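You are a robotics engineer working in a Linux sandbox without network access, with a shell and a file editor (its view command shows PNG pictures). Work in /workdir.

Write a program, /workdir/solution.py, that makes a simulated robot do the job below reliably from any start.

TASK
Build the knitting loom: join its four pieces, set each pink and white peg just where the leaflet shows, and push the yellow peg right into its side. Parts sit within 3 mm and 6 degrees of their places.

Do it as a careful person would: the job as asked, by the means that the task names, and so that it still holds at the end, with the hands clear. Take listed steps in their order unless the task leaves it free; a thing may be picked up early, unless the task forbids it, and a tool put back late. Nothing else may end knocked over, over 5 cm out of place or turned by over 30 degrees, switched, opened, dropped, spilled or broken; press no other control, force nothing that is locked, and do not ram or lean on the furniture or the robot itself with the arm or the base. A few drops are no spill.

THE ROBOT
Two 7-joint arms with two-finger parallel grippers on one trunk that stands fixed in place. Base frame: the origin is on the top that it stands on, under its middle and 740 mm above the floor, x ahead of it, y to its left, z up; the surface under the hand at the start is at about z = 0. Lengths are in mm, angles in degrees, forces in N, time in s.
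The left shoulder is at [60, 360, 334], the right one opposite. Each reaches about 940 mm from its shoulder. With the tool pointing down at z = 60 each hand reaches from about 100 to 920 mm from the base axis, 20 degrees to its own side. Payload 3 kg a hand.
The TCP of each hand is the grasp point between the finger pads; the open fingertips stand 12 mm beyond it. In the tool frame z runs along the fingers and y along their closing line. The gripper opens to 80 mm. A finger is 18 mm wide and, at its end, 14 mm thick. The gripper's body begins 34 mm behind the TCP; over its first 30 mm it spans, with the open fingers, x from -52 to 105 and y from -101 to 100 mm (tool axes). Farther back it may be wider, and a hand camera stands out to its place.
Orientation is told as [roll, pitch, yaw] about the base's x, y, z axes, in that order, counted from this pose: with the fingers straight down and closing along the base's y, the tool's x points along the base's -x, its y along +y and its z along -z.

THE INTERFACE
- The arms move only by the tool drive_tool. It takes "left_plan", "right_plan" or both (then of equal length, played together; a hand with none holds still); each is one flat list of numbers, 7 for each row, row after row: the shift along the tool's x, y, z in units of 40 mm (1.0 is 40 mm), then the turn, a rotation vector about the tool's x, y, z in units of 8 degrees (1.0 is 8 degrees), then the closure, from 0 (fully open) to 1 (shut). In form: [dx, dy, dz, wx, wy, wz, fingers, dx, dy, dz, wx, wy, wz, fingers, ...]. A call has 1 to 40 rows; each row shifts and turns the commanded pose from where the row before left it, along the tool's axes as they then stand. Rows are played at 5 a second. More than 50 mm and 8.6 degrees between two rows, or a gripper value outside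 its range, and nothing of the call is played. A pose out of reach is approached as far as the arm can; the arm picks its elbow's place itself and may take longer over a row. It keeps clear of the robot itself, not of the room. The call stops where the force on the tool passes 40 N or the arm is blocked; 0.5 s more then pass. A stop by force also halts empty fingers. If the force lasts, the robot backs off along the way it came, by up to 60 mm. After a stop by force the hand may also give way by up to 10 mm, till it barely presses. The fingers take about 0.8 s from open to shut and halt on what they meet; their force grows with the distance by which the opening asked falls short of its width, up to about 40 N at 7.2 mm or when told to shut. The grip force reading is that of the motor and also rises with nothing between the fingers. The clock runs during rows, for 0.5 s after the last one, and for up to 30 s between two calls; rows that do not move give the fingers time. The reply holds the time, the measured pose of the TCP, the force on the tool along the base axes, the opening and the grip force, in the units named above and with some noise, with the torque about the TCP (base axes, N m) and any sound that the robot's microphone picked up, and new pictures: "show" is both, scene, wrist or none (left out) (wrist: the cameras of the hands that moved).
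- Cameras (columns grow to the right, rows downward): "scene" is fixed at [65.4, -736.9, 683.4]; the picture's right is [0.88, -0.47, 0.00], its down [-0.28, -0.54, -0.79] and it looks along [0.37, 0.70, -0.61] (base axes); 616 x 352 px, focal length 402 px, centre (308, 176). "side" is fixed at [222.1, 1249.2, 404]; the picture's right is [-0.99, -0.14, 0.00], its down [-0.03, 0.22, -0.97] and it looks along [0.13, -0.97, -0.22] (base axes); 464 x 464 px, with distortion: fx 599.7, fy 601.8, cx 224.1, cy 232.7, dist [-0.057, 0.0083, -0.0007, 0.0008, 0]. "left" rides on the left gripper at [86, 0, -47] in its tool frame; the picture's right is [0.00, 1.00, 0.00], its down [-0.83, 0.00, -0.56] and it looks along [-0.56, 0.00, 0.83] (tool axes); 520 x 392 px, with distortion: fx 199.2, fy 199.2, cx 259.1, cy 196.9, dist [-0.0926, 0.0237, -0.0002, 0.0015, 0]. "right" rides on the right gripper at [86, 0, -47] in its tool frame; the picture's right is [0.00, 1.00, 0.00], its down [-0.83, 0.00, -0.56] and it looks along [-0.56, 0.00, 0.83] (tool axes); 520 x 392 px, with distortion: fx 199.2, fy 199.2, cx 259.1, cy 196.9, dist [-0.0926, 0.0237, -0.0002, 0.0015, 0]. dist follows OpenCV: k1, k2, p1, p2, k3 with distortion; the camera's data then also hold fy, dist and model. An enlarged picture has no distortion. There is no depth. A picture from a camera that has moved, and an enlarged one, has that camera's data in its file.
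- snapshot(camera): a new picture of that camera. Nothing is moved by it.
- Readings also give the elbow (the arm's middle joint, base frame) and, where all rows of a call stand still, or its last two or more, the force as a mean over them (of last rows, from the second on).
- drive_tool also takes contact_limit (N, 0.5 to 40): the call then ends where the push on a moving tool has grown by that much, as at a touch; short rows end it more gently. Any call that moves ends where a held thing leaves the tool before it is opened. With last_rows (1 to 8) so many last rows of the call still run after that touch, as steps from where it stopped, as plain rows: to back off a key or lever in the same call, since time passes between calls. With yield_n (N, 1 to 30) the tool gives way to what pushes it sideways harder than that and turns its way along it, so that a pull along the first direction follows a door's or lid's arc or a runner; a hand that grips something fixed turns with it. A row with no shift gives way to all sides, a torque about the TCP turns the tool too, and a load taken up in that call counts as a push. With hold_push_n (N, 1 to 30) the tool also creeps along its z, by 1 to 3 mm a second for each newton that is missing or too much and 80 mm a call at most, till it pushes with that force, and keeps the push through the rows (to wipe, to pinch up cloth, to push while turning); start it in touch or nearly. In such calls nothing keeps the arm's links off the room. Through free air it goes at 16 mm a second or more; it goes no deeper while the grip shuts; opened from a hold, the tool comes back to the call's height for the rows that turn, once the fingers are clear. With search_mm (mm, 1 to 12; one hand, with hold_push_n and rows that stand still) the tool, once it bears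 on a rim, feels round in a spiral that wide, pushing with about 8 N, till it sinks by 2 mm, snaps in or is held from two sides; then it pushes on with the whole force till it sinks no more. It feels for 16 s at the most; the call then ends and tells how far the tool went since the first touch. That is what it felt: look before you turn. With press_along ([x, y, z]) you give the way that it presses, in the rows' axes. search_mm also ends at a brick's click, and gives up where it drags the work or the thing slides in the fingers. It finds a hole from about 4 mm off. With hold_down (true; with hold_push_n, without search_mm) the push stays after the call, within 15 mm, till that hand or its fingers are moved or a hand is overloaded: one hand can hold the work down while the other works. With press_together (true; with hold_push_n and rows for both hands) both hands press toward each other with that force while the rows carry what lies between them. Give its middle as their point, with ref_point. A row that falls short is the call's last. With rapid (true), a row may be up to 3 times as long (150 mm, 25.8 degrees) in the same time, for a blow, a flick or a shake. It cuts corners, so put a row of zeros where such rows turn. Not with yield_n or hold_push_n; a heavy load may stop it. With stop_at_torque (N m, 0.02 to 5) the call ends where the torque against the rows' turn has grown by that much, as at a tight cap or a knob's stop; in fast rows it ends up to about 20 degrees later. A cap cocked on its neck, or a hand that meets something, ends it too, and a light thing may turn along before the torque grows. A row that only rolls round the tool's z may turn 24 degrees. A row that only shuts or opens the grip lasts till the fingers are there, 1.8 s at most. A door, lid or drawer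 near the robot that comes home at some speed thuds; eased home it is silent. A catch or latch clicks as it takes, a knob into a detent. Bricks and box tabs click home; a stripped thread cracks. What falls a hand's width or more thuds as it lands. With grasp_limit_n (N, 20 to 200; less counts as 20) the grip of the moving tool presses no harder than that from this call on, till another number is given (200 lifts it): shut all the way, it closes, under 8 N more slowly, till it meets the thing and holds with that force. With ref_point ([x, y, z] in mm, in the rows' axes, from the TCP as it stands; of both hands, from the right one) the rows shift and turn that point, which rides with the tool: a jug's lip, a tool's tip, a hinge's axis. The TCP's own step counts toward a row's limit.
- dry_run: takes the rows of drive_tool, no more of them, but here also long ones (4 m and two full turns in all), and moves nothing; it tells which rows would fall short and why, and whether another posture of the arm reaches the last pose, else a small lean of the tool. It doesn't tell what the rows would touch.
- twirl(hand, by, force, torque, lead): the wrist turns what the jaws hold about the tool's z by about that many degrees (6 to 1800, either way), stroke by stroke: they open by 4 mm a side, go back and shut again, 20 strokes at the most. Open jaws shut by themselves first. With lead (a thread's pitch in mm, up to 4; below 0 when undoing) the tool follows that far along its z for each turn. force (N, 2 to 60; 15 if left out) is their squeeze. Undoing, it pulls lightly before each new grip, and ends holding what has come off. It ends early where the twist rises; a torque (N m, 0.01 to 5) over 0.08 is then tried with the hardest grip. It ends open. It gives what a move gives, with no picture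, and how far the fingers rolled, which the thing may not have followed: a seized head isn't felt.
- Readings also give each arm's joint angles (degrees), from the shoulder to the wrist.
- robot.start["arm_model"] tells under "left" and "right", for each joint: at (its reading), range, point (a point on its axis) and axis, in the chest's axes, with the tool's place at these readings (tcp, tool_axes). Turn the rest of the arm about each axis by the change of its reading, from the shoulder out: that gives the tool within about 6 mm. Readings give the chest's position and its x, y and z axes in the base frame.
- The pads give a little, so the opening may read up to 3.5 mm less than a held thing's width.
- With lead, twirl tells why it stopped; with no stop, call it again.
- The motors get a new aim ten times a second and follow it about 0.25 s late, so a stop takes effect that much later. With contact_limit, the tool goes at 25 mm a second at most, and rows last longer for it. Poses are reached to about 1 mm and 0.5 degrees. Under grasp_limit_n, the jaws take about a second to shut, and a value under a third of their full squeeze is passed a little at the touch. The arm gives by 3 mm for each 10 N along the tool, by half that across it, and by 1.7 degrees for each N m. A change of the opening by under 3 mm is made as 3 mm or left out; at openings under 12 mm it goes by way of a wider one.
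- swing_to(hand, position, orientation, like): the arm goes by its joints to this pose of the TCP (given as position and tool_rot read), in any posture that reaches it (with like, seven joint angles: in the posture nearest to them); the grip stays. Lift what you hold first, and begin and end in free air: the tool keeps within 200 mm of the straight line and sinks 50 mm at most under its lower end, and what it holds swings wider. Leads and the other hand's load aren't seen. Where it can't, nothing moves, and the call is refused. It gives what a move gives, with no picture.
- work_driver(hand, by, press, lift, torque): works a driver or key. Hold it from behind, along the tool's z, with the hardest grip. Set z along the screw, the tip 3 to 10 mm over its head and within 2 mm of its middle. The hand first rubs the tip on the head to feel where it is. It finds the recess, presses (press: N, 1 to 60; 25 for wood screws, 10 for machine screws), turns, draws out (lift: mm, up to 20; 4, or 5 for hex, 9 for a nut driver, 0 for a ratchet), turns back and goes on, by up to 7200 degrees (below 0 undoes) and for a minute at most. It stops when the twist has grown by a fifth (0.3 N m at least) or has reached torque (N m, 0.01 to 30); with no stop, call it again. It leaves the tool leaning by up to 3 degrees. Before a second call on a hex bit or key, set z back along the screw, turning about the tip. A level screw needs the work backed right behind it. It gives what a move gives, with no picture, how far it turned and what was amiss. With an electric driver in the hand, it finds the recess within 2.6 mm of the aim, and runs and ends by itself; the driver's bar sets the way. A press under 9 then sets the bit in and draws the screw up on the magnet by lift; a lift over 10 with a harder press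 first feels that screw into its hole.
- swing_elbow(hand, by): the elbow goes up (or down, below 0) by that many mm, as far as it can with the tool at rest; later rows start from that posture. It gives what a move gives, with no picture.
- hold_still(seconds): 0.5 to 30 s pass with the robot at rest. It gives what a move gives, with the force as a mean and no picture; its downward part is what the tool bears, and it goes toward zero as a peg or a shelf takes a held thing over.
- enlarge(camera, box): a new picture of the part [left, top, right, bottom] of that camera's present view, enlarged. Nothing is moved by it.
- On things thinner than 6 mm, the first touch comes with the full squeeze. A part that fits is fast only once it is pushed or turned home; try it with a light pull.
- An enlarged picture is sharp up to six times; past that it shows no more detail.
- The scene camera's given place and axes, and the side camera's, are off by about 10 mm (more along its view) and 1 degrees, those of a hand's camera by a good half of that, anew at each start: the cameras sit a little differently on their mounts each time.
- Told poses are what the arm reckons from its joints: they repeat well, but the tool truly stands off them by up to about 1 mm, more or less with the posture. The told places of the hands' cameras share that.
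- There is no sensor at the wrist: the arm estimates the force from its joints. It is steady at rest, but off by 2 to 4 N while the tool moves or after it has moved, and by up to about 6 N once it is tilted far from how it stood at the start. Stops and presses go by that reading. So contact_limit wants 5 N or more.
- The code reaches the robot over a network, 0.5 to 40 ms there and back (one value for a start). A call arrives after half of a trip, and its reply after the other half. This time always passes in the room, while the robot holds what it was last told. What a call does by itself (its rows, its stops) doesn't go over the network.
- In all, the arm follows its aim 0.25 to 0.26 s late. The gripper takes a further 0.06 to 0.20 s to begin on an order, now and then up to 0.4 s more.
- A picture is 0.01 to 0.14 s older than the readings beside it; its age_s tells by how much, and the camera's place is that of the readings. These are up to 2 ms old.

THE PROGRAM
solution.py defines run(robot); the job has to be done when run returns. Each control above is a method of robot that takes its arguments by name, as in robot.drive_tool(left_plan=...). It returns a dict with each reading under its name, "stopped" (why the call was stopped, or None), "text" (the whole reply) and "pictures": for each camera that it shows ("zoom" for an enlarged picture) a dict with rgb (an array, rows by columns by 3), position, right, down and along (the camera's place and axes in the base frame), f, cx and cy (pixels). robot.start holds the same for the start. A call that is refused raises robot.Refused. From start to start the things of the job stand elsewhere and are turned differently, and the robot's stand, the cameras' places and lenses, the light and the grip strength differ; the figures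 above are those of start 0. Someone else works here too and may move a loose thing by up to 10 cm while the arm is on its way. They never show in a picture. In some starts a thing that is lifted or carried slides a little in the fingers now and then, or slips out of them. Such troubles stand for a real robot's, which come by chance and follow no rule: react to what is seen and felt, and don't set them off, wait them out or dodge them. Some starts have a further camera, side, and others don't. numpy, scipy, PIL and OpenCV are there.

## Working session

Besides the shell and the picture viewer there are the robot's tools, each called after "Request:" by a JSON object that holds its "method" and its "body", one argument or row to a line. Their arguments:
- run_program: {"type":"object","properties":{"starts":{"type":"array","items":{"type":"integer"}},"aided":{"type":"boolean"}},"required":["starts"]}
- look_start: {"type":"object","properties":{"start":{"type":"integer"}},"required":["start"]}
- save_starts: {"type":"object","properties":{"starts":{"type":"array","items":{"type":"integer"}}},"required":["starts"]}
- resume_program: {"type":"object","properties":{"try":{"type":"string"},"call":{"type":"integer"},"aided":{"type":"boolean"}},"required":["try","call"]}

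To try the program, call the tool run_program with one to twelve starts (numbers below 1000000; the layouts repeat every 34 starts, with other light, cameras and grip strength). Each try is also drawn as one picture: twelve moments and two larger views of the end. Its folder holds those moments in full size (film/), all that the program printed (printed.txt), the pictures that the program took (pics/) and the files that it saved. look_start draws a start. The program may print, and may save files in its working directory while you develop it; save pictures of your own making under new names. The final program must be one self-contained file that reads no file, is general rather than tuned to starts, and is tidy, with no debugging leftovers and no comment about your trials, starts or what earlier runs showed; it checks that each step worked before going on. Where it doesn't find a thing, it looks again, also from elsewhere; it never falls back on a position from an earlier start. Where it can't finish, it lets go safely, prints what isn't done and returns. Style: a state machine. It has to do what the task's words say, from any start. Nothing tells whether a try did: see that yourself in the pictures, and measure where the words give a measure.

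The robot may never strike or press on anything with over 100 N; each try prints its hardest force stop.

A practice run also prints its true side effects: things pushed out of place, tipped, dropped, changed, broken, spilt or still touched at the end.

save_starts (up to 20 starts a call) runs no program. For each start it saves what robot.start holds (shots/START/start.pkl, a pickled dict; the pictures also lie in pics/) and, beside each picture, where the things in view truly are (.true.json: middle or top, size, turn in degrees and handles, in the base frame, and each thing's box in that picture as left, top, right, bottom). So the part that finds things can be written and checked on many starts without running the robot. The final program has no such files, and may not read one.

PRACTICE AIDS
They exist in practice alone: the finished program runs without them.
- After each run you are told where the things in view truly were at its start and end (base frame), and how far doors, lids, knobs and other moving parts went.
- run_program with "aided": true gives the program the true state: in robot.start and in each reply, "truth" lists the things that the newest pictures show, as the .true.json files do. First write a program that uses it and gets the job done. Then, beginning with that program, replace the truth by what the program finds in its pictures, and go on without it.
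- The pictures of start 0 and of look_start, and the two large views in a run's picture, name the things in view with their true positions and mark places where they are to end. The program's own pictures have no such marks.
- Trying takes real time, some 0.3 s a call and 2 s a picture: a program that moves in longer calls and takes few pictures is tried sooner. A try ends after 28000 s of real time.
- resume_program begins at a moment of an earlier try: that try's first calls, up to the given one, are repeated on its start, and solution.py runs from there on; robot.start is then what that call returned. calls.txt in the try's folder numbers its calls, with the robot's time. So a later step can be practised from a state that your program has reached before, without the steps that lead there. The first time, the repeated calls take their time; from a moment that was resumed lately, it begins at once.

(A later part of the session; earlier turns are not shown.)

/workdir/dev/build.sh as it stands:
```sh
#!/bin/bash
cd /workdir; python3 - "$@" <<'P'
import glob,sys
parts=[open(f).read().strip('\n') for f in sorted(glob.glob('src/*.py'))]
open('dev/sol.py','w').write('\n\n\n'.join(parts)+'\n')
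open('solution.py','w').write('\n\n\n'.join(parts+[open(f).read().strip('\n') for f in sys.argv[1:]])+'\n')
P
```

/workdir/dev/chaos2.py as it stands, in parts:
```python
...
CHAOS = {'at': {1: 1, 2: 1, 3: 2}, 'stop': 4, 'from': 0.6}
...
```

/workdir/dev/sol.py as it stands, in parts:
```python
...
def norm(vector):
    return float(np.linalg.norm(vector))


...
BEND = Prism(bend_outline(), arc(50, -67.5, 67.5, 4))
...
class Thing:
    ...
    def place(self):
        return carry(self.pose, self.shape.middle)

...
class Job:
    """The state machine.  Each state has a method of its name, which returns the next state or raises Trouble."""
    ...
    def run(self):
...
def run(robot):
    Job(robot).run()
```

Request:
{"method": "run_program", "body": {
  "starts": [224,225,226,227,228,229,230,231]
}}

```text
start 224: the program ran to its end; ended at 774 s after 571 calls; force stops 0; side effects: none; picture: runs/067_start224/film.png
truly, at the start (base frame, mm): knitting loom bar middle [386.0, -310.0, 11.0], turned -61.0 degrees; knitting loom bar middle [249.0, -455.0, 11.0], turned 22.0 degrees; knitting loom bend middle [177.0, -169.0, 11.0], turned 91.0 degrees; knitting loom bend middle [381.0, -483.0, 11.0], turned -6.0 degrees; loom peg middle [180.0, 12.0, 26.0], turned -85.0 degrees; loom peg middle [222.0, -57.0, 26.0], turned 24.0 degrees; loom peg middle [192.0, 64.0, 26.0], turned 115.0 degrees; loom peg middle [373.0, -161.0, 26.0], turned -105.0 degrees; loom peg middle [369.0, 7.0, 36.0], turned -92.0 degrees; loom peg middle [426.0, -148.0, 26.0], turned -88.0 degrees; loom peg middle [552.0, -70.0, 26.0], turned -51.0 degrees; loom peg middle [121.0, -601.0, 26.0], turned -108.0 degrees; loom peg middle [177.0, -659.0, 26.0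], turned -127.0 degrees; loom peg middle [313.0, -608.0, 36.0], turned -90.0 degrees; loom peg middle [313.0, -652.0, 36.0], turned -90.0 degrees; loom peg middle [357.0, -608.0, 36.0], turned -90.0 degrees
truly, at the end (base frame, mm): knitting loom bar middle [410.0, 163.0, 11.0], turned 46.0 degrees; knitting loom bar middle [340.0, 233.0, 11.0], turned 46.0 degrees; knitting loom bend middle [438.0, 262.0, 11.0], turned 45.0 degrees; knitting loom bend middle [312.0, 133.0, 11.0], turned -134.0 degrees; loom peg middle [384.0, 136.0, 34.0], turned -13.0 degrees; loom peg middle [461.0, 258.0, 34.0], turned 54.0 degrees; loom peg middle [437.0, 190.0, 34.0], turned 153.0 degrees; loom peg middle [396.0, 285.0, 34.0], turned -71.0 degrees; loom peg middle [340.0, 233.0, 34.0], turned -90.0 degrees; loom peg middle [317.0, 110.0, 34.0], turned -54.0 degrees; loom peg middle [289.0, 175.0, 34.0], turned 74.0 degrees; loom peg middle [434.0, 285.0, 34.0], turned 149.0 degrees; loom peg middle [461.0, 220.0, 34.0], turned -3.0 degrees; loom peg middle [366.0, 260.0, 34.0], turned 24.0 degrees; loom peg middle [355.0, 111.0, 34.0], turned -25.0 degrees; loom peg middle [313.0, 206.0, 34.0], turned 22.0 degrees
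The loom is built.

start 225: the program ran to its end; ended at 967 s after 741 calls; force stops 0; side effects: none; picture: runs/067_start225/film.png
truly, at the start (base frame, mm): knitting loom bar middle [278.0, -436.0, 11.0], turned -21.0 degrees; knitting loom bar middle [384.0, -346.0, 11.0], turned 5.0 degrees; knitting loom bend middle [229.0, -266.0, 11.0], turned -37.0 degrees; knitting loom bend middle [134.0, -540.0, 11.0], turned -8.0 degrees; loom peg middle [149.0, -34.0, 26.0], turned 158.0 degrees; loom peg middle [206.0, -133.0, 36.0], turned -79.0 degrees; loom peg middle [172.0, 30.0, 26.0], turned -80.0 degrees; loom peg middle [249.0, -124.0, 36.0], turned -79.0 degrees; loom peg middle [283.0, -73.0, 36.0], turned -79.0 degrees; loom peg middle [292.0, -116.0, 36.0], turned -79.0 degrees; loom peg middle [259.0, 17.0, 26.0], turned -136.0 degrees; loom peg middle [220.0, -688.0, 36.0], turned -103.0 degrees; loom peg middle [32.0, -660.0, 26.0], turned 151.0 degrees; loom peg middle [263.0, -697.0, 36.0], turned -103.0 degrees; loom peg middle [253.0, -740.0, 36.0], turned -103.0 degrees; loom peg middle [306.0, -707.0, 36.0], turned -103.0 degrees
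truly, at the end (base frame, mm): knitting loom bar middle [330.0, 182.0, 11.0], turned -91.0 degrees; knitting loom bar middle [430.0, 180.0, 11.0], turned 89.0 degrees; knitting loom bend middle [378.0, 91.0, 11.0], turned -91.0 degrees; knitting loom bend middle [381.0, 271.0, 11.0], turned 89.0 degrees; loom peg middle [430.0, 180.0, 34.0], turned 157.0 degrees; loom peg middle [362.0, 284.0, 34.0], turned -104.0 degrees; loom peg middle [359.0, 78.0, 34.0], turned -31.0 degrees; loom peg middle [425.0, 103.0, 34.0], turned -16.0 degrees; loom peg middle [329.0, 144.0, 34.0], turned -57.0 degrees; loom peg middle [331.0, 220.0, 34.0], turned -59.0 degrees; loom peg middle [427.0, 257.0, 34.0], turned -132.0 degrees; loom peg middle [333.0, 106.0, 34.0], turned 20.0 degrees; loom peg middle [397.0, 77.0, 34.0], turned -94.0 degrees; loom peg middle [430.0, 218.0, 34.0], turned -16.0 degrees; loom peg middle [330.0, 182.0, 34.0], turned 73.0 degrees; loom peg middle [429.0, 142.0, 34.0], turned -15.0 degrees
CARRY: the right hand did not arrive: stopped in row 4 (right hand): the held thing left the tool; the commanded pose is now the measured one
CHOOSE: found no way to set the white peg 6
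The loom is built.

start 226: the program ran to its end; ended at 836 s after 628 calls; force stops 0; side effects: none; picture: runs/067_start226/film.png
truly, at the start (base frame, mm): knitting loom bar middle [278.0, -88.0, 11.0], turned -147.0 degrees; knitting loom bar middle [125.0, -3.0, 11.0], turned 105.0 degrees; knitting loom bend middle [75.0, 182.0, 11.0], turned -122.0 degrees; knitting loom bend middle [367.0, 83.0, 11.0], turned 68.0 degrees; loom peg middle [227.0, 292.0, 26.0], turned -132.0 degrees; loom peg middle [303.0, 238.0, 36.0], turned -66.0 degrees; loom peg middle [326.0, 296.0, 36.0], turned -66.0 degrees; loom peg middle [343.0, 255.0, 36.0], turned -66.0 degrees; loom peg middle [366.0, 313.0, 36.0], turned -66.0 degrees; loom peg middle [384.0, 273.0, 36.0], turned -66.0 degrees; loom peg middle [407.0, 331.0, 36.0], turned -66.0 degrees; loom peg middle [173.0, -243.0, 6.0], turned 86.0 degrees; loom peg middle [101.0, -213.0, 26.0], turned 139.0 degrees; loom peg middle [263.0, -258.0, 36.0], turned -90.0 degrees; loom peg middle [161.0, -232.0, 26.0], turned 8.0 degrees; loom peg middle [179.0, -142.0, 26.0], turned 106.0 degrees
truly, at the end (base frame, mm): knitting loom bar middle [359.0, 555.0, 11.0], turned -89.0 degrees; knitting loom bar middle [459.0, 555.0, 11.0], turned 91.0 degrees; knitting loom bend middle [410.0, 465.0, 11.0], turned -90.0 degrees; knitting loom bend middle [408.0, 645.0, 11.0], turned 91.0 degrees; loom peg middle [455.0, 632.0, 34.0], turned 139.0 degrees; loom peg middle [360.0, 517.0, 34.0], turned -62.0 degrees; loom peg middle [459.0, 555.0, 34.0], turned -92.0 degrees; loom peg middle [359.0, 593.0, 34.0], turned -17.0 degrees; loom peg middle [456.0, 479.0, 34.0], turned -30.0 degrees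; loom peg middle [389.0, 658.0, 34.0], turned -32.0 degrees; loom peg middle [391.0, 452.0, 34.0], turned -58.0 degrees; loom peg middle [364.0, 479.0, 34.0], turned 154.0 degrees; loom peg middle [459.0, 517.0, 34.0], turned -146.0 degrees; loom peg middle [459.0, 593.0, 34.0], turned -60.0 degrees; loom peg middle [429.0, 452.0, 34.0], turned 144.0 degrees; loom peg middle [427.0, 659.0, 34.0], turned -179.0 degrees
The loom is built.

start 227: the program ran to its end; ended at 914 s after 657 calls; force stops 0; side effects: none; picture: runs/067_start227/film.png
truly, at the start (base frame, mm): knitting loom bar middle [75.0, -697.0, 11.0], turned -103.0 degrees; knitting loom bar middle [336.0, -477.0, 11.0], turned -68.0 degrees; knitting loom bend middle [87.0, -513.0, 11.0], turned 51.0 degrees; knitting loom bend middle [317.0, -348.0, 11.0], turned 90.0 degrees; loom peg middle [181.0, -130.0, 26.0], turned 112.0 degrees; loom peg middle [121.0, -224.0, 36.0], turned -102.0 degrees; loom peg middle [173.0, -190.0, 36.0], turned -102.0 degrees; loom peg middle [164.0, -233.0, 36.0], turned -102.0 degrees; loom peg middle [216.0, -199.0, 36.0], turned -102.0 degrees; loom peg middle [316.0, -178.0, 26.0], turned -154.0 degrees; loom peg middle [259.0, -208.0, 36.0], turned -102.0 degrees; loom peg middle [191.0, -556.0, 26.0], turned -137.0 degrees; loom peg middle [147.0, -753.0, 26.0], turned -85.0 degrees; loom peg middle [274.0, -690.0, 26.0], turned 12.0 degrees; loom peg middle [287.0, -828.0, 36.0], turned -104.0 degrees; loom peg middle [340.0, -796.0, 36.0], turned -104.0 degrees
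truly, at the end (base frame, mm): knitting loom bar middle [359.0, 57.0, 11.0], turned 88.0 degrees; knitting loom bar middle [259.0, 61.0, 11.0], turned 88.0 degrees; knitting loom bend middle [312.0, 149.0, 11.0], turned 88.0 degrees; knitting loom bend middle [307.0, -31.0, 11.0], turned -92.0 degrees; loom peg middle [261.0, -16.0, 34.0], turned 124.0 degrees; loom peg middle [259.0, 61.0, 34.0], turned -63.0 degrees; loom peg middle [360.0, 95.0, 34.0], turned -62.0 degrees; loom peg middle [265.0, 137.0, 34.0], turned -153.0 degrees; loom peg middle [326.0, -45.0, 34.0], turned -52.0 degrees; loom peg middle [358.0, 19.0, 34.0], turned -125.0 degrees; loom peg middle [332.0, 162.0, 34.0], turned -21.0 degrees; loom peg middle [294.0, 163.0, 34.0], turned -99.0 degrees; loom peg middle [354.0, -19.0, 34.0], turned 35.0 degrees; loom peg middle [260.0, 99.0, 34.0], turned 155.0 degrees; loom peg middle [359.0, 57.0, 34.0], turned -7.0 degrees; loom peg middle [357.0, 134.0, 34.0], turned 65.0 degrees
CARRY: the left hand did not arrive: stopped in row 11 (left hand): the held thing left the tool; the commanded pose is now the measured one
The loom is built.

start 228: the program ran to its end; ended at 838 s after 612 calls; force stops 0; side effects: none; picture: runs/067_start228/film.png
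truly, at the start (base frame, mm): knitting loom bar middle [409.0, 32.0, 11.0], turned 167.0 degrees; knitting loom bar middle [381.0, 181.0, 11.0], turned -12.0 degrees; knitting loom bend middle [204.0, 127.0, 11.0], turned -78.0 degrees; knitting loom bend middle [181.0, -5.0, 11.0], turned -174.0 degrees; loom peg middle [259.0, 416.0, 26.0], turned -149.0 degrees; loom peg middle [330.0, 328.0, 36.0], turned -94.0 degrees; loom peg middle [377.0, 369.0, 36.0], turned -94.0 degrees; loom peg middle [374.0, 325.0, 36.0], turned -94.0 degrees; loom peg middle [421.0, 366.0, 36.0], turned -94.0 degrees; loom peg middle [418.0, 322.0, 36.0], turned -94.0 degrees; loom peg middle [465.0, 363.0, 36.0], turned -94.0 degrees; loom peg middle [97.0, -161.0, 26.0], turned 172.0 degrees; loom peg middle [187.0, -203.0, 26.0], turned -86.0 degrees; loom peg middle [308.0, -120.0, 36.0], turned -79.0 degrees; loom peg middle [286.0, -261.0, 26.0], turned -77.0 degrees; loom peg middle [351.0, -112.0, 36.0], turned -79.0 degrees
truly, at the end (base frame, mm): knitting loom bar middle [458.0, -370.0, 11.0], turned -58.0 degrees; knitting loom bar middle [544.0, -319.0, 11.0], turned -58.0 degrees; knitting loom bend middle [454.0, -268.0, 11.0], turned 122.0 degrees; knitting loom bend middle [548.0, -421.0, 11.0], turned -59.0 degrees; loom peg middle [538.0, -442.0, 34.0], turned 160.0 degrees; loom peg middle [581.0, -386.0, 34.0], turned -31.0 degrees; loom peg middle [544.0, -318.0, 34.0], turned -163.0 degrees; loom peg middle [438.0, -338.0, 34.0], turned 106.0 degrees; loom peg middle [500.0, -255.0, 34.0], turned -150.0 degrees; loom peg middle [430.0, -266.0, 34.0], turned -132.0 degrees; loom peg middle [478.0, -402.0, 34.0], turned 79.0 degrees; loom peg middle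 [524.0, -286.0, 34.0], turned -47.0 degrees; loom peg middle [421.0, -304.0, 34.0], turned -50.0 degrees; loom peg middle [563.0, -351.0, 34.0], turned -74.0 degrees; loom peg middle [463.0, -246.0, 34.0], turned -119.0 degrees; loom peg middle [458.0, -370.0, 34.0], turned -148.0 degrees
The loom is built.

start 229: the program ran to its end; ended at 871 s after 659 calls; force stops 0; side effects: none; picture: runs/067_start229/film.png
truly, at the start (base frame, mm): knitting loom bar middle [304.0, -353.0, 11.0], turned -127.0 degrees; knitting loom bar middle [415.0, -310.0, 11.0], turned -65.0 degrees; knitting loom bend middle [334.0, -120.0, 11.0], turned -106.0 degrees; knitting loom bend middle [426.0, -745.0, 11.0], turned -72.0 degrees; loom peg middle [241.0, 89.0, 26.0], turned 153.0 degrees; loom peg middle [313.0, 12.0, 36.0], turned -90.0 degrees; loom peg middle [313.0, -32.0, 36.0], turned -90.0 degrees; loom peg middle [357.0, 12.0, 36.0], turned -90.0 degrees; loom peg middle [357.0, -32.0, 36.0], turned -90.0 degrees; loom peg middle [401.0, 12.0, 36.0], turned -90.0 degrees; loom peg middle [152.0, -593.0, 6.0], turned -76.0 degrees; loom peg middle [152.0, -719.0, 26.0], turned -125.0 degrees; loom peg middle [246.0, -586.0, 36.0], turned -79.0 degrees; loom peg middle [243.0, -682.0, 6.0], turned 5.0 degrees; loom peg middle [289.0, -578.0, 36.0], turned -79.0 degrees; loom peg middle [297.0, -621.0, 36.0], turned -79.0 degrees
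truly, at the end (base frame, mm): knitting loom bar middle [389.0, 178.0, 11.0], turned -44.0 degrees; knitting loom bar middle [459.0, 249.0, 11.0], turned -44.0 degrees; knitting loom bend middle [360.0, 276.0, 11.0], turned 136.0 degrees; knitting loom bend middle [488.0, 150.0, 11.0], turned -45.0 degrees; loom peg middle [484.0, 127.0, 34.0], turned 179.0 degrees; loom peg middle [337.0, 272.0, 34.0], turned 174.0 degrees; loom peg middle [459.0, 249.0, 34.0], turned -43.0 degrees; loom peg middle [511.0, 192.0, 34.0], turned -46.0 degrees; loom peg middle [416.0, 152.0, 34.0], turned -99.0 degrees; loom peg middle [402.0, 300.0, 34.0], turned -89.0 degrees; loom peg middle [362.0, 205.0, 34.0], turned -69.0 degrees; loom peg middle [364.0, 300.0, 34.0], turned 144.0 degrees; loom peg middle [511.0, 154.0, 34.0], turned -7.0 degrees; loom peg middle [446.0, 127.0, 34.0], turned 133.0 degrees; loom peg middle [432.0, 275.0, 34.0], turned -176.0 degrees; loom peg middle [486.0, 222.0, 34.0], turned 30.0 degrees
FETCH: the teal bend is not where it was
The loom is built.

start 230: the program ran to its end; ended at 809 s after 639 calls; force stops 0; side effects: none; picture: runs/067_start230/film.png
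truly, at the start (base frame, mm): knitting loom bar middle [271.0, -750.0, 11.0], turned 56.0 degrees; knitting loom bar middle [315.0, -383.0, 11.0], turned 47.0 degrees; knitting loom bend middle [531.0, -156.0, 11.0], turned -75.0 degrees; knitting loom bend middle [177.0, -550.0, 11.0], turned 57.0 degrees; loom peg middle [122.0, -128.0, 26.0], turned 141.0 degrees; loom peg middle [225.0, -275.0, 36.0], turned -77.0 degrees; loom peg middle [258.0, -222.0, 36.0], turned -77.0 degrees; loom peg middle [267.0, -265.0, 36.0], turned -77.0 degrees; loom peg middle [300.0, -212.0, 36.0], turned -77.0 degrees; loom peg middle [310.0, -255.0, 36.0], turned -77.0 degrees; loom peg middle [343.0, -202.0, 36.0], turned -77.0 degrees; loom peg middle [326.0, -824.0, 6.0], turned -91.0 degrees; loom peg middle [190.0, -850.0, 26.0], turned -101.0 degrees; loom peg middle [416.0, -808.0, 36.0], turned -78.0 degrees; loom peg middle [425.0, -851.0, 36.0], turned -78.0 degrees; loom peg middle [459.0, -799.0, 36.0], turned -78.0 degrees
truly, at the end (base frame, mm): knitting loom bar middle [364.0, 0.0, 11.0], turned -14.0 degrees; knitting loom bar middle [390.0, 96.0, 11.0], turned 166.0 degrees; knitting loom bend middle [464.0, 26.0, 11.0], turned -15.0 degrees; knitting loom bend middle [290.0, 71.0, 11.0], turned 165.0 degrees; loom peg middle [327.0, 9.0, 34.0], turned 96.0 degrees; loom peg middle [463.0, 73.0, 34.0], turned -135.0 degrees; loom peg middle [472.0, 3.0, 34.0], turned -45.0 degrees; loom peg middle [272.0, 55.0, 34.0], turned -43.0 degrees; loom peg middle [314.0, 112.0, 34.0], turned -34.0 degrees; loom peg middle [390.0, 96.0, 34.0], turned -59.0 degrees; loom peg middle [401.0, -9.0, 34.0], turned -62.0 degrees; loom peg middle [281.0, 92.0, 34.0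], turned 72.0 degrees; loom peg middle [291.0, 22.0, 34.0], turned 64.0 degrees; loom peg middle [482.0, 40.0, 34.0], turned 55.0 degrees; loom peg middle [439.0, -15.0, 34.0], turned -25.0 degrees; loom peg middle [364.0, 0.0, 34.0], turned 75.0 degrees
FETCH: the teal bend is not where it was
The loom is built.

start 231: the program ran to its end; ended at 704 s after 569 calls; force stops 0; side effects: none; picture: runs/067_start231/film.png
truly, at the start (base frame, mm): knitting loom bar middle [267.0, -272.0, 11.0], turned 149.0 degrees; knitting loom bar middle [421.0, -222.0, 11.0], turned -2.0 degrees; knitting loom bend middle [208.0, -164.0, 11.0], turned 95.0 degrees; knitting loom bend middle [315.0, -430.0, 11.0], turned 103.0 degrees; loom peg middle [209.0, 124.0, 26.0], turned 174.0 degrees; loom peg middle [211.0, -38.0, 36.0], turned -89.0 degrees; loom peg middle [254.0, 7.0, 36.0], turned -89.0 degrees; loom peg middle [255.0, -37.0, 36.0], turned -89.0 degrees; loom peg middle [298.0, 8.0, 36.0], turned -89.0 degrees; loom peg middle [299.0, -36.0, 36.0], turned -89.0 degrees; loom peg middle [342.0, 9.0, 36.0], turned -89.0 degrees; loom peg middle [269.0, -588.0, 26.0], turned -155.0 degrees; loom peg middle [153.0, -633.0, 26.0], turned -112.0 degrees; loom peg middle [420.0, -567.0, 36.0], turned -101.0 degrees; loom peg middle [412.0, -610.0, 36.0], turned -101.0 degrees; loom peg middle [463.0, -575.0, 36.0], turned -101.0 degrees
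truly, at the end (base frame, mm): knitting loom bar middle [392.0, 167.0, 11.0], turned -74.0 degrees; knitting loom bar middle [488.0, 194.0, 11.0], turned 106.0 degrees; knitting loom bend middle [414.0, 266.0, 11.0], turned 106.0 degrees; knitting loom bend middle [465.0, 94.0, 11.0], turned -74.0 degrees; loom peg middle [488.0, 194.0, 34.0], turned 157.0 degrees; loom peg middle [402.0, 130.0, 34.0], turned -88.0 degrees; loom peg middle [392.0, 274.0, 34.0], turned -47.0 degrees; loom peg middle [462.0, 267.0, 34.0], turned -129.0 degrees; loom peg middle [450.0, 76.0, 34.0], turned -107.0 degrees; loom peg middle [505.0, 119.0, 34.0], turned -60.0 degrees; loom peg middle [381.0, 203.0, 34.0], turned -42.0 degrees; loom peg middle [429.0, 285.0, 34.0], turned 42.0 degrees; loom peg middle [417.0, 94.0, 34.0], turned 33.0 degrees; loom peg middle [374.0, 241.0, 34.0], turned -19.0 degrees; loom peg middle [487.0, 86.0, 34.0], turned -70.0 degrees; loom peg middle [477.0, 230.0, 34.0], turned -53.0 degrees
The loom is built.
```

```bash
cd /workdir; for s in 224 225 226 227 228 229 230 231; do echo $s $(ls runs/067_start$s/pics/*.png | tail -4); done; ls runs/067_start225 runs/067_start225/film; cat dev/mont.py; cat dev/lib.py
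```

```text
224 runs/067_start224/pics/605_zoom.png runs/067_start224/pics/607_zoom.png runs/067_start224/pics/609_zoom.png runs/067_start224/pics/612_zoom.png
225 runs/067_start225/pics/776_zoom.png runs/067_start225/pics/778_zoom.png runs/067_start225/pics/781_zoom.png runs/067_start225/pics/784_zoom.png
226 runs/067_start226/pics/661_zoom.png runs/067_start226/pics/663_zoom.png runs/067_start226/pics/666_zoom.png runs/067_start226/pics/669_zoom.png
227 runs/067_start227/pics/691_zoom.png runs/067_start227/pics/693_zoom.png runs/067_start227/pics/695_zoom.png runs/067_start227/pics/698_zoom.png
228 runs/067_start228/pics/644_zoom.png runs/067_start228/pics/646_zoom.png runs/067_start228/pics/649_zoom.png runs/067_start228/pics/652_zoom.png
229 runs/067_start229/pics/690_zoom.png runs/067_start229/pics/692_zoom.png runs/067_start229/pics/695_zoom.png runs/067_start229/pics/700_zoom.png
230 runs/067_start230/pics/670_zoom.png runs/067_start230/pics/672_zoom.png runs/067_start230/pics/675_zoom.png runs/067_start230/pics/681_zoom.png
231 runs/067_start231/pics/601_zoom.png runs/067_start231/pics/603_zoom.png runs/067_start231/pics/605_zoom.png runs/067_start231/pics/609_zoom.png
runs/067_start225:
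calls.txt
film
film.png
pics
printed.txt
solution.py

runs/067_start225/film:
00_0s.png
01_24s.png
02_105s.png
03_148s.png
04_183s.png
05_238s.png
06_294s.png
07_390s.png
08_484s.png
09_629s.png
10_781s.png
11_967s.png
import sys,cv2,numpy as np
out,nc,sc=sys.argv[1],int(sys.argv[2]),float(sys.argv[3])
ims=[cv2.imread(f) for f in sys.argv[4:]]
ims=[cv2.resize(i,None,fx=sc,fy=sc,interpolation=cv2.INTER_CUBIC if sc>1 else cv2.INTER_AREA) for i in ims]
H=max(i.shape[0] for i in ims);W=max(i.shape[1] for i in ims)
M=np.zeros((H*((len(ims)+nc-1)//nc),W*nc,3),np.uint8)
for k,i in enumerate(ims):
    M[k//nc*H:k//nc*H+i.shape[0],k%nc*W:k%nc*W+i.shape[1]]=i
    cv2.putText(M,sys.argv[4+k].split('/')[-1][:-4],(k%nc*W+3,k//nc*H+12),0,0.4,(0,255,255),1)
cv2.imwrite(out,M)
import sys, json, glob, os
from PIL import Image
exec(open('/workdir/dev/sol.py').read()); exec(open('/workdir/dev/tail.py').read())
DEV.log = sys.stdout; DEV.state = 'survey'
def pic(path):
    d = json.load(open(path[:-4] + '.json')); d['rgb'] = np.array(Image.open(path).convert('RGB')); return d
def load(name):
    class U(pickle.Unpickler):
        def persistent_load(s, k): return None if k == 'robot' else _G[k]
        def find_class(s, m, n): return globals()[n] if m == '<run_path>' else super().find_class(m, n)
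    return U(open(name, 'rb')).load()[0]
_PM = {}
def callpic(run, call):
    """the picture taken at a call of a run"""
    if run not in _PM:
        calls = [int(l.split()[0]) for l in open(f'/workdir/runs/{run}/calls.txt') if 'enlarge' in l]
        files = sorted(glob.glob(f'/workdir/runs/{run}/pics/*_zoom.png'), key=lambda f: int(os.path.basename(f).split('_')[0]))
        _PM[run] = dict(zip(calls[::-1], files[::-1]))
    return pic(_PM[run][call])
def before(run, call, state):
    fs = sorted(glob.glob(f'/workdir/runs/{run}/st*_{state}.pkl'))
    return load([x for x in fs if int(x.split('/st')[-1][:4]) < call][-1])
def swept(run, k=-1):
    """the job and the views of a sweep"""
    j = load(sorted(glob.glob(f'/workdir/runs/{run}/st*_swept.pkl'))[k])
    return j, [View(callpic(run, c), *rest) for c, *rest in j.dev_views]
```

```bash
cd /workdir && cat > dev/ends.py <<'E'
"""montage of the first inspection picture (from the side hole's side) of each start of a run"""
import sys,glob,os,subprocess
pre=sys.argv[1]; fs=[]
for d in sorted(glob.glob(f'/workdir/runs/{pre}_start*')):
    calls=[l for l in open(d+'/calls.txt')]
    files=sorted(glob.glob(d+'/pics/*_zoom.png'),key=lambda f:int(os.path.basename(f).split('_')[0]))
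    # the inspection pictures follow the last grip; count enlarge calls after the last dry_run-free check
    idx=[k for k,l in enumerate(calls) if 'enlarge' in l]
    n=0
    for a,b in zip(idx[::-1],idx[-2::-1]):
        if any('dry_run' in l for l in calls[b:a]): n+=1
        else: break
    print(d.split('_')[-1],n)
    fs.append(files[-n])
subprocess.run(['python3','/workdir/dev/mont.py','/tmp/a.png','4','0.62']+fs)
E
python3 dev/ends.py 067; tail -12 runs/067_start224/calls.txt | cut -c1-150
```

```text
start224 1
start225 2
start226 2
start227 1
start228 2
start229 2
start230 2
start231 1
560 758.5 s enlarge
561 760.6 s drive_tool
562 760.7 s enlarge
563 761.8 s drive_tool
564 761.9 s enlarge
565 763.4 s drive_tool
566 763.4 s enlarge
567 763.7 s dry_run
568 766.3 s drive_tool
569 766.3 s enlarge
570 770.1 s drive_tool
571 774.1 s swing_to
```

View /tmp/a.png

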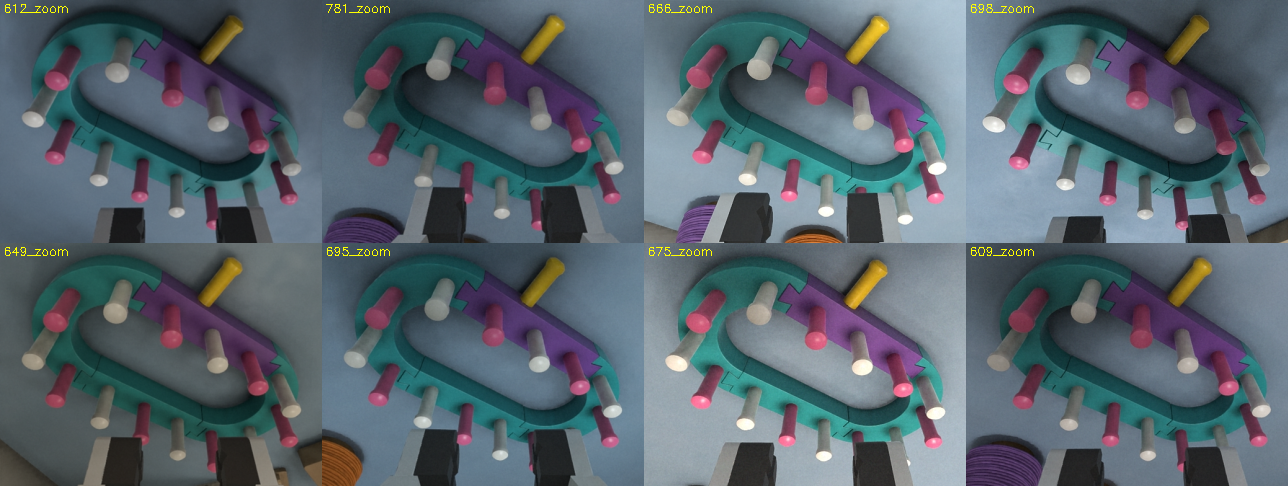

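```bash
cd /workdir && grep -n "swing_to" runs/067_start225/calls.txt | awk '{printf "%s ", $1" "$2}' | cut -c1-1500; echo; sed -n '555,700p' runs/067_start225/calls.txt | awk '{printf "%s:%s ", $1, substr($4,1,3)}'; cat dev/tail.py
```

```text
3:3 6.8 4:4 9.1 6:6 11.5 11:11 13.2 16:16 15.2 21:21 16.9 26:26 18.6 31:31 22.3 33:33 23.8 38:38 25.6 43:43 27.5 48:48 29.2 53:53 32.9 54:54 65.2 60:60 107.2 81:81 139.5 86:86 152.9 87:87 155.2 110:110 191.2 184:184 272.2 186:186 275.6 191:191 277.2 196:196 279.0 201:201 280.9 206:206 282.6 211:211 286.7 213:213 289.0 218:218 290.9 223:223 292.6 228:228 294.3 233:233 298.4 327:327 438.2 428:428 566.8 629:629 831.5 631:631 834.8 636:636 836.5 641:641 838.3 646:646 840.0 651:651 841.7 656:656 845.1 658:658 847.6 663:663 849.5 668:668 851.3 673:673 853.0 678:678 856.4 741:741 966.5 

555:dri 556:enl 557:dry 558:dri 559:dri 560:enl 561:dri 562:dri 563:enl 564:dri 565:dri 566:enl 567:dri 568:enl 569:dri 570:enl 571:dri 572:enl 573:dri 574:enl 575:enl 576:dri 577:enl 578:dri 579:enl 580:dri 581:enl 582:dry 583:dri 584:dri 585:dri 586:enl 587:dri 588:dri 589:enl 590:dri 591:dri 592:enl 593:dri 594:enl 595:dri 596:enl 597:dri 598:enl 599:enl 600:dri 601:enl 602:dri 603:enl 604:dri 605:enl 606:dry 607:dri 608:dri 609:enl 610:dri 611:dri 612:enl 613:dri 614:dri 615:dri 616:enl 617:dri 618:enl 619:dri 620:enl 621:enl 622:dri 623:enl 624:dri 625:enl 626:dri 627:enl 628:dri 629:swi 630:dri 631:swi 632:enl 633:enl 634:enl 635:enl 636:swi 637:enl 638:enl 639:enl 640:enl 641:swi 642:enl 643:enl 644:enl 645:enl 646:swi 647:enl 648:enl 649:enl 650:enl 651:swi 652:enl 653:enl 654:enl 655:enl 656:swi 657:dri 658:swi 659:enl 660:enl 661:enl 662:enl 663:swi 664:enl 665:enl 666:enl 667:enl 668:swi 669:enl 670:enl 671:enl 672:enl 673:swi 674:enl 675:enl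 676:enl 677:enl 678:swi 679:dry 680:dri 681:dri 682:enl 683:dri 684:dri 685:enl 686:dri 687:dri 688:dri 689:dri 690:enl 691:dri 692:enl 693:dri 694:enl 695:dri 696:enl 697:dri 698:enl 699:dri 700:enl import resource, pickle, os, time, io, traceback
np.set_printoptions(precision=2, suppress=True, linewidth=200)
class DEV: calls = 0; state = ''; log = None; job = None; n = 0; t0 = time.time()
def say(*a):
    DEV.log.write(' '.join(str(round(float(x), 2)) if isinstance(x, float) else str(x) for x in a) + '\n'); DEV.log.flush()
_G = {k: v for k, v in globals().items() if isinstance(v, (type, Prism, Turned))}
for _n in ('BAR_GRASPS', 'BEND_GRASPS', 'UPRIGHT_GRASPS', 'LYING_GRASPS', 'CRADLE_GRASPS', 'ENDWAYS_GRASPS'):
    for _k, _g in enumerate(globals()[_n]): _G[f'{_n}{_k}'] = _g
for _s, _n in ((BAR, 'TBAR'), (BEND, 'TBEND')):
    for _k, _g in enumerate(TUMBLED_GRASPS[_s]): _G[f'{_n}{_k}'] = _g
_ID = {id(v): k for k, v in _G.items()}
def dev_dump(job, name):
    class P(pickle.Pickler):
        def persistent_id(s, o): return 'robot' if o is job.rig.robot else _ID.get(id(o))
    keep = job.rig.readings; job.rig.readings = {k: v for k, v in keep.items() if k != 'pictures'}
    P(open(name, 'wb')).dump((job, DEV.calls, DEV.state)); job.rig.readings = keep
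def dev_load(name, robot):
    class U(pickle.Unpickler):
        def persistent_load(s, k): return robot if k == 'robot' else _G[k]
    return U(open(name, 'rb')).load()
_call = Rig.call
def call(self, control, **a):
    DEV.calls += 1
    r = _call(self, control, **a)
    if r.get('stopped') or r.get('sound'): say('    !', DEV.calls, control, (r.get('stopped') or '')[:90], r.get('sound') or '', [(r.get(h + '_position'), r.get(h + '_wrist_force')) for h in ('right', 'left') if h + '_plan' in a])
    if control == 'dry_run' and 'every' not in r['text']: say('    dry', r['text'][:200])
    return r
Rig.call = call
_fit = fit_shape
def fit_shape(shape, colours, guess, views, slack, reach, others=(), axes=np.eye(4)):
    f = _fit(shape, colours, guess, views, slack, reach, others, axes)
    if len(views) == 1 and DEV.state != 'survey':
        v = views[0]; sc = 1.5
        if not hasattr(v, 'im'): v.im = cv2.resize(v.rgb[..., ::-1], None, fx=sc, fy=sc, interpolation=cv2.INTER_CUBIC); v.nm = f'd{DEV.calls:04d}_{DEV.state}.jpg'
        c = visible_contour(v, shape, f.pose, others)
        for u in v.project(carry(f.pose, c.points)): cv2.circle(v.im, tuple(int(x) for x in np.clip(((u+.5)*sc-.5)*16, -1e6, 1e6)), 14, (0, 0, 255), -1, cv2.LINE_AA, 4)
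        for m in f.matches:
            for u, e in zip(m.pixels, m.misses(f.pose)):
                if abs(e) < .9: cv2.circle(v.im, tuple(int(x) for x in ((u+.5)*sc-.5)*16), 16, (0, 255, 0), -1, cv2.LINE_AA, 4)
        cv2.imwrite(v.nm, v.im)
        mid = carry(guess, shape.middle); d = axes[:3, :3].T @ (carry(f.pose, shape.middle) - mid)
        say('      fit', DEV.calls, type(shape).__name__[0], '+'.join(sorted(colours)), 'r', reach, 'q', f.quality, 'n', sum(m.sought for m in f.matches), d, axes[:3, :3].T @ untwist(f.pose @ inv(guess))[3:])
    return f
_measure = Job.measure
def measure(self):
    p = _measure(self); say('    meas', untwist(p), 'F', self.task.arm.force, 'w', self.task.arm.width); return p
Job.measure = measure
def _wrap(name):
    f = getattr(Job, name)
    def g(self):
        DEV.state = name
        if name in ('choose', 'fetch', 'recover', 'inspect', 'carry'): dev_dump(self, f'st{DEV.calls:04d}_{name}.pkl')
        say(name.upper(), 'call', DEV.calls, 'clock', self.rig.readings['clock'], 'real', round(time.time() - DEV.t0))
        try: r = f(self)
        except Trouble as t: say('  TROUBLE', t); print('call', DEV.calls, end=' '); raise
        t = self.task
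        if name == 'choose' and t:
            st = t.arm.stance
            say('  task', t.thing.name, t.origin[:3, 3].round(), '->', t.berth.seat or 'spot', t.berth.pose[:3, 3].round(), t.arm.name, 'cost', t.cost, 'pick', st(t.pick).round(), 'put', st(t.berth.pose @ t.grasp.pose).round())
        if name == 'plan_site': say('  site', self.loom.site[:2, 3], yaw_of(self.loom.site))
        if name == 'survey':
            say('  found', dict(Counter(x.colour + ('' if x.shape is PEG else '_f') for x in self.things)), 'lying', sum(x.shape is PEG and not x.upright for x in self.things) - 1, 'seated', len(self.loom.parts), 'MB', resource.getrusage(0).ru_maxrss // 1024)
        if name == 'aim' and t.berth.seat == 'teal bar':
            a, b = map(open_socket, t.berth.hosts, BENDS); say('  gap error', norm(a - b) - 125.0, [wrap(yaw_of(h.pose) - yaw_of(t.berth.pose) - k) for h, k in zip(t.berth.hosts, (0, 180))])
        return r
    setattr(Job, name, g)
for _s in State:
    if _s is not State.END: _wrap(_s.name.lower())
_take = Loom.take
def take(self, seat, thing):
    if DEV.state == 'check' and seat != 'purple bar': say('  seated', seat, 'misfit', self.misfit(seat, thing), carry(inv(self.berth(seat).pose), thing.pose[:3, 3]))
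    _take(self, seat, thing)
Loom.take = take
_try = Arm.try_move
def try_move(self, *p, **k):
    if DEV.state == 'release' and k.get('contact_limit'): say('  rock')
    return _try(self, *p, **k)
Arm.try_move = try_move
_shc = side_hole_contrast
def side_hole_contrast(v, p):
    c = _shc(v, p); say('  side hole contrast', c); return c
_picture = Arm.picture
def picture(self, box):
    v = _picture(self, box); v.call = DEV.calls; return v
Arm.picture = picture
_sweep = Job.sweep
def sweep(self, shift):
    views = _sweep(self, shift)
    self.dev_views = [(v.call, v.camera, v.reading, v.width, v.robot_balls) for v in views]
    dev_dump(self, f'st{DEV.calls:04d}_swept.pkl'); del self.dev_views
    return views
Job.sweep = sweep
def run(robot):
    DEV.log = open('log.txt', 'w')
    if 'arm_model' in robot.start and robot.start['clock'] == 0: job = Job(robot)
    else:
        words = min((l.split() for l in open('/workdir/dev/resume.txt') if l.strip()), key=lambda w: abs(dev_load(w[0], robot)[0].rig.readings['clock'] - robot.start['clock']))
        job, DEV.calls, state = dev_load(words[0], robot); job.__dict__.setdefault('history', [])
        if len(words) > 1: globals()['MOST_TASKS'] = len(job.history) + int(words[1])
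        if len(words) > 2: exec(open(words[2]).read(), globals()); state = globals().get('state', state)
        job.rig.readings.update(robot.start)
        first = getattr(Job, state); sv = Job.survey
        def once(self): Job.survey = sv; return first(self)
        Job.survey = once
    try: job.run()
    except Exception: say(traceback.format_exc()); raise
    print('tasks', len(job.history), 'setbacks', sum(1 for l in open('log.txt') if 'TROUBLE' in l), 'calls', DEV.calls, 'clock', job.rig.readings['clock'], 'real', round(time.time() - DEV.t0))
Camera.mount = MOUNT
Arm.force = property(lambda self: self.reading('wrist_force'))
```

View /workdir/runs/067_start225/film.png

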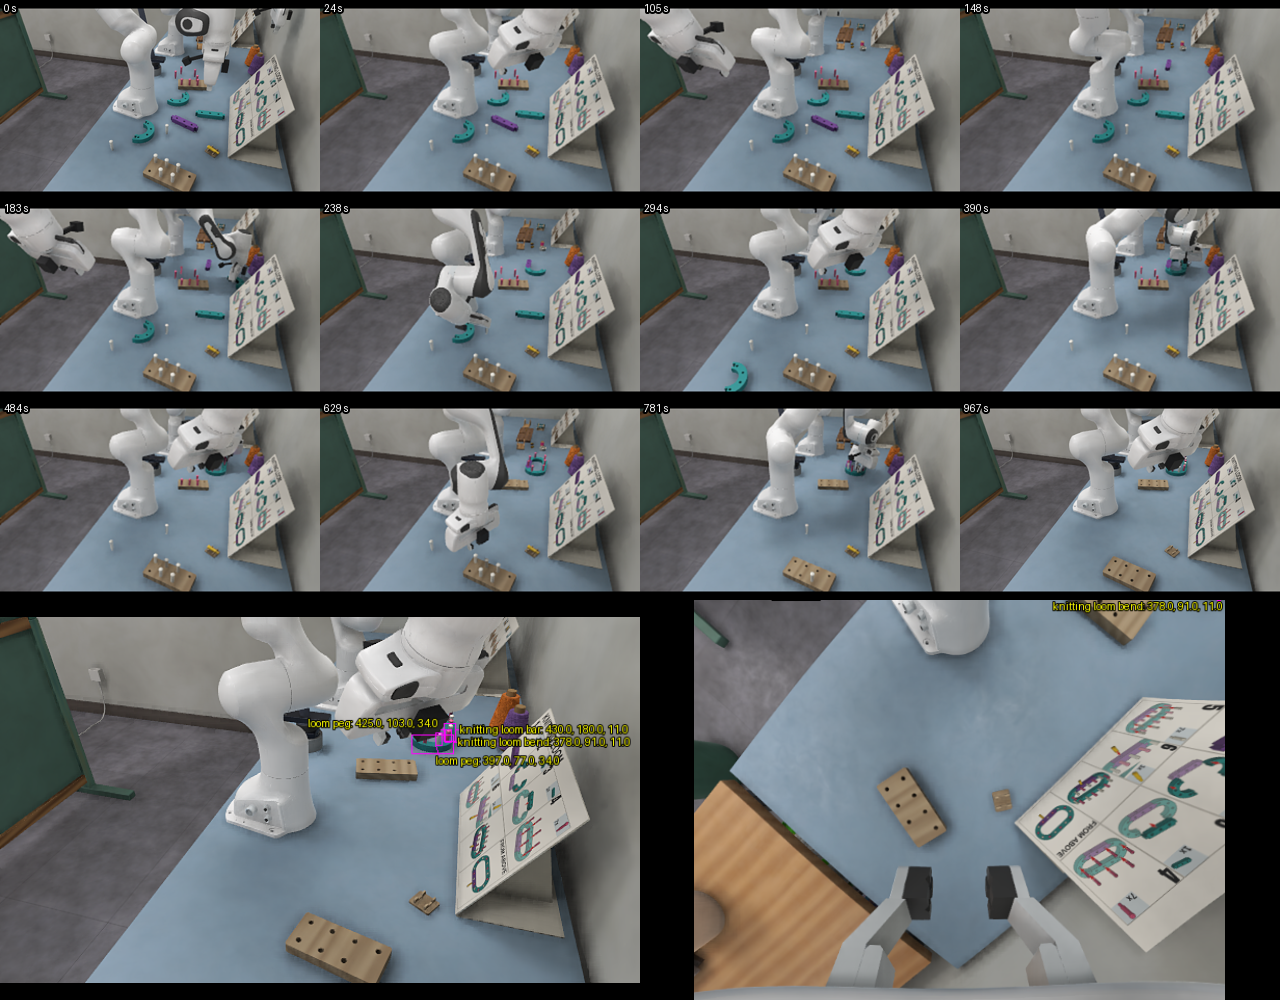

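```bash
cd /workdir && cat > dev/chaos3.py <<'E'
# dev only: peg drops on the way (not in layout 21)
CHAOS.update({'at': {5: 1, 9: 1, 12: 1, 16: 1, 18: 1}, 'stop': 99, 'from': 0.05})
_site0 = Job.plan_site
def _site(self):
    if any(t.shape is BEND and norm(t.place[:2] - (134, -540)) < 25 for t in self.things): CHAOS['at'] = {}
    return _site0(self)
Job.plan_site = _site
E
bash dev/build.sh dev/tail.py dev/chaos2.py dev/chaos3.py
```

```text
(no output)
```

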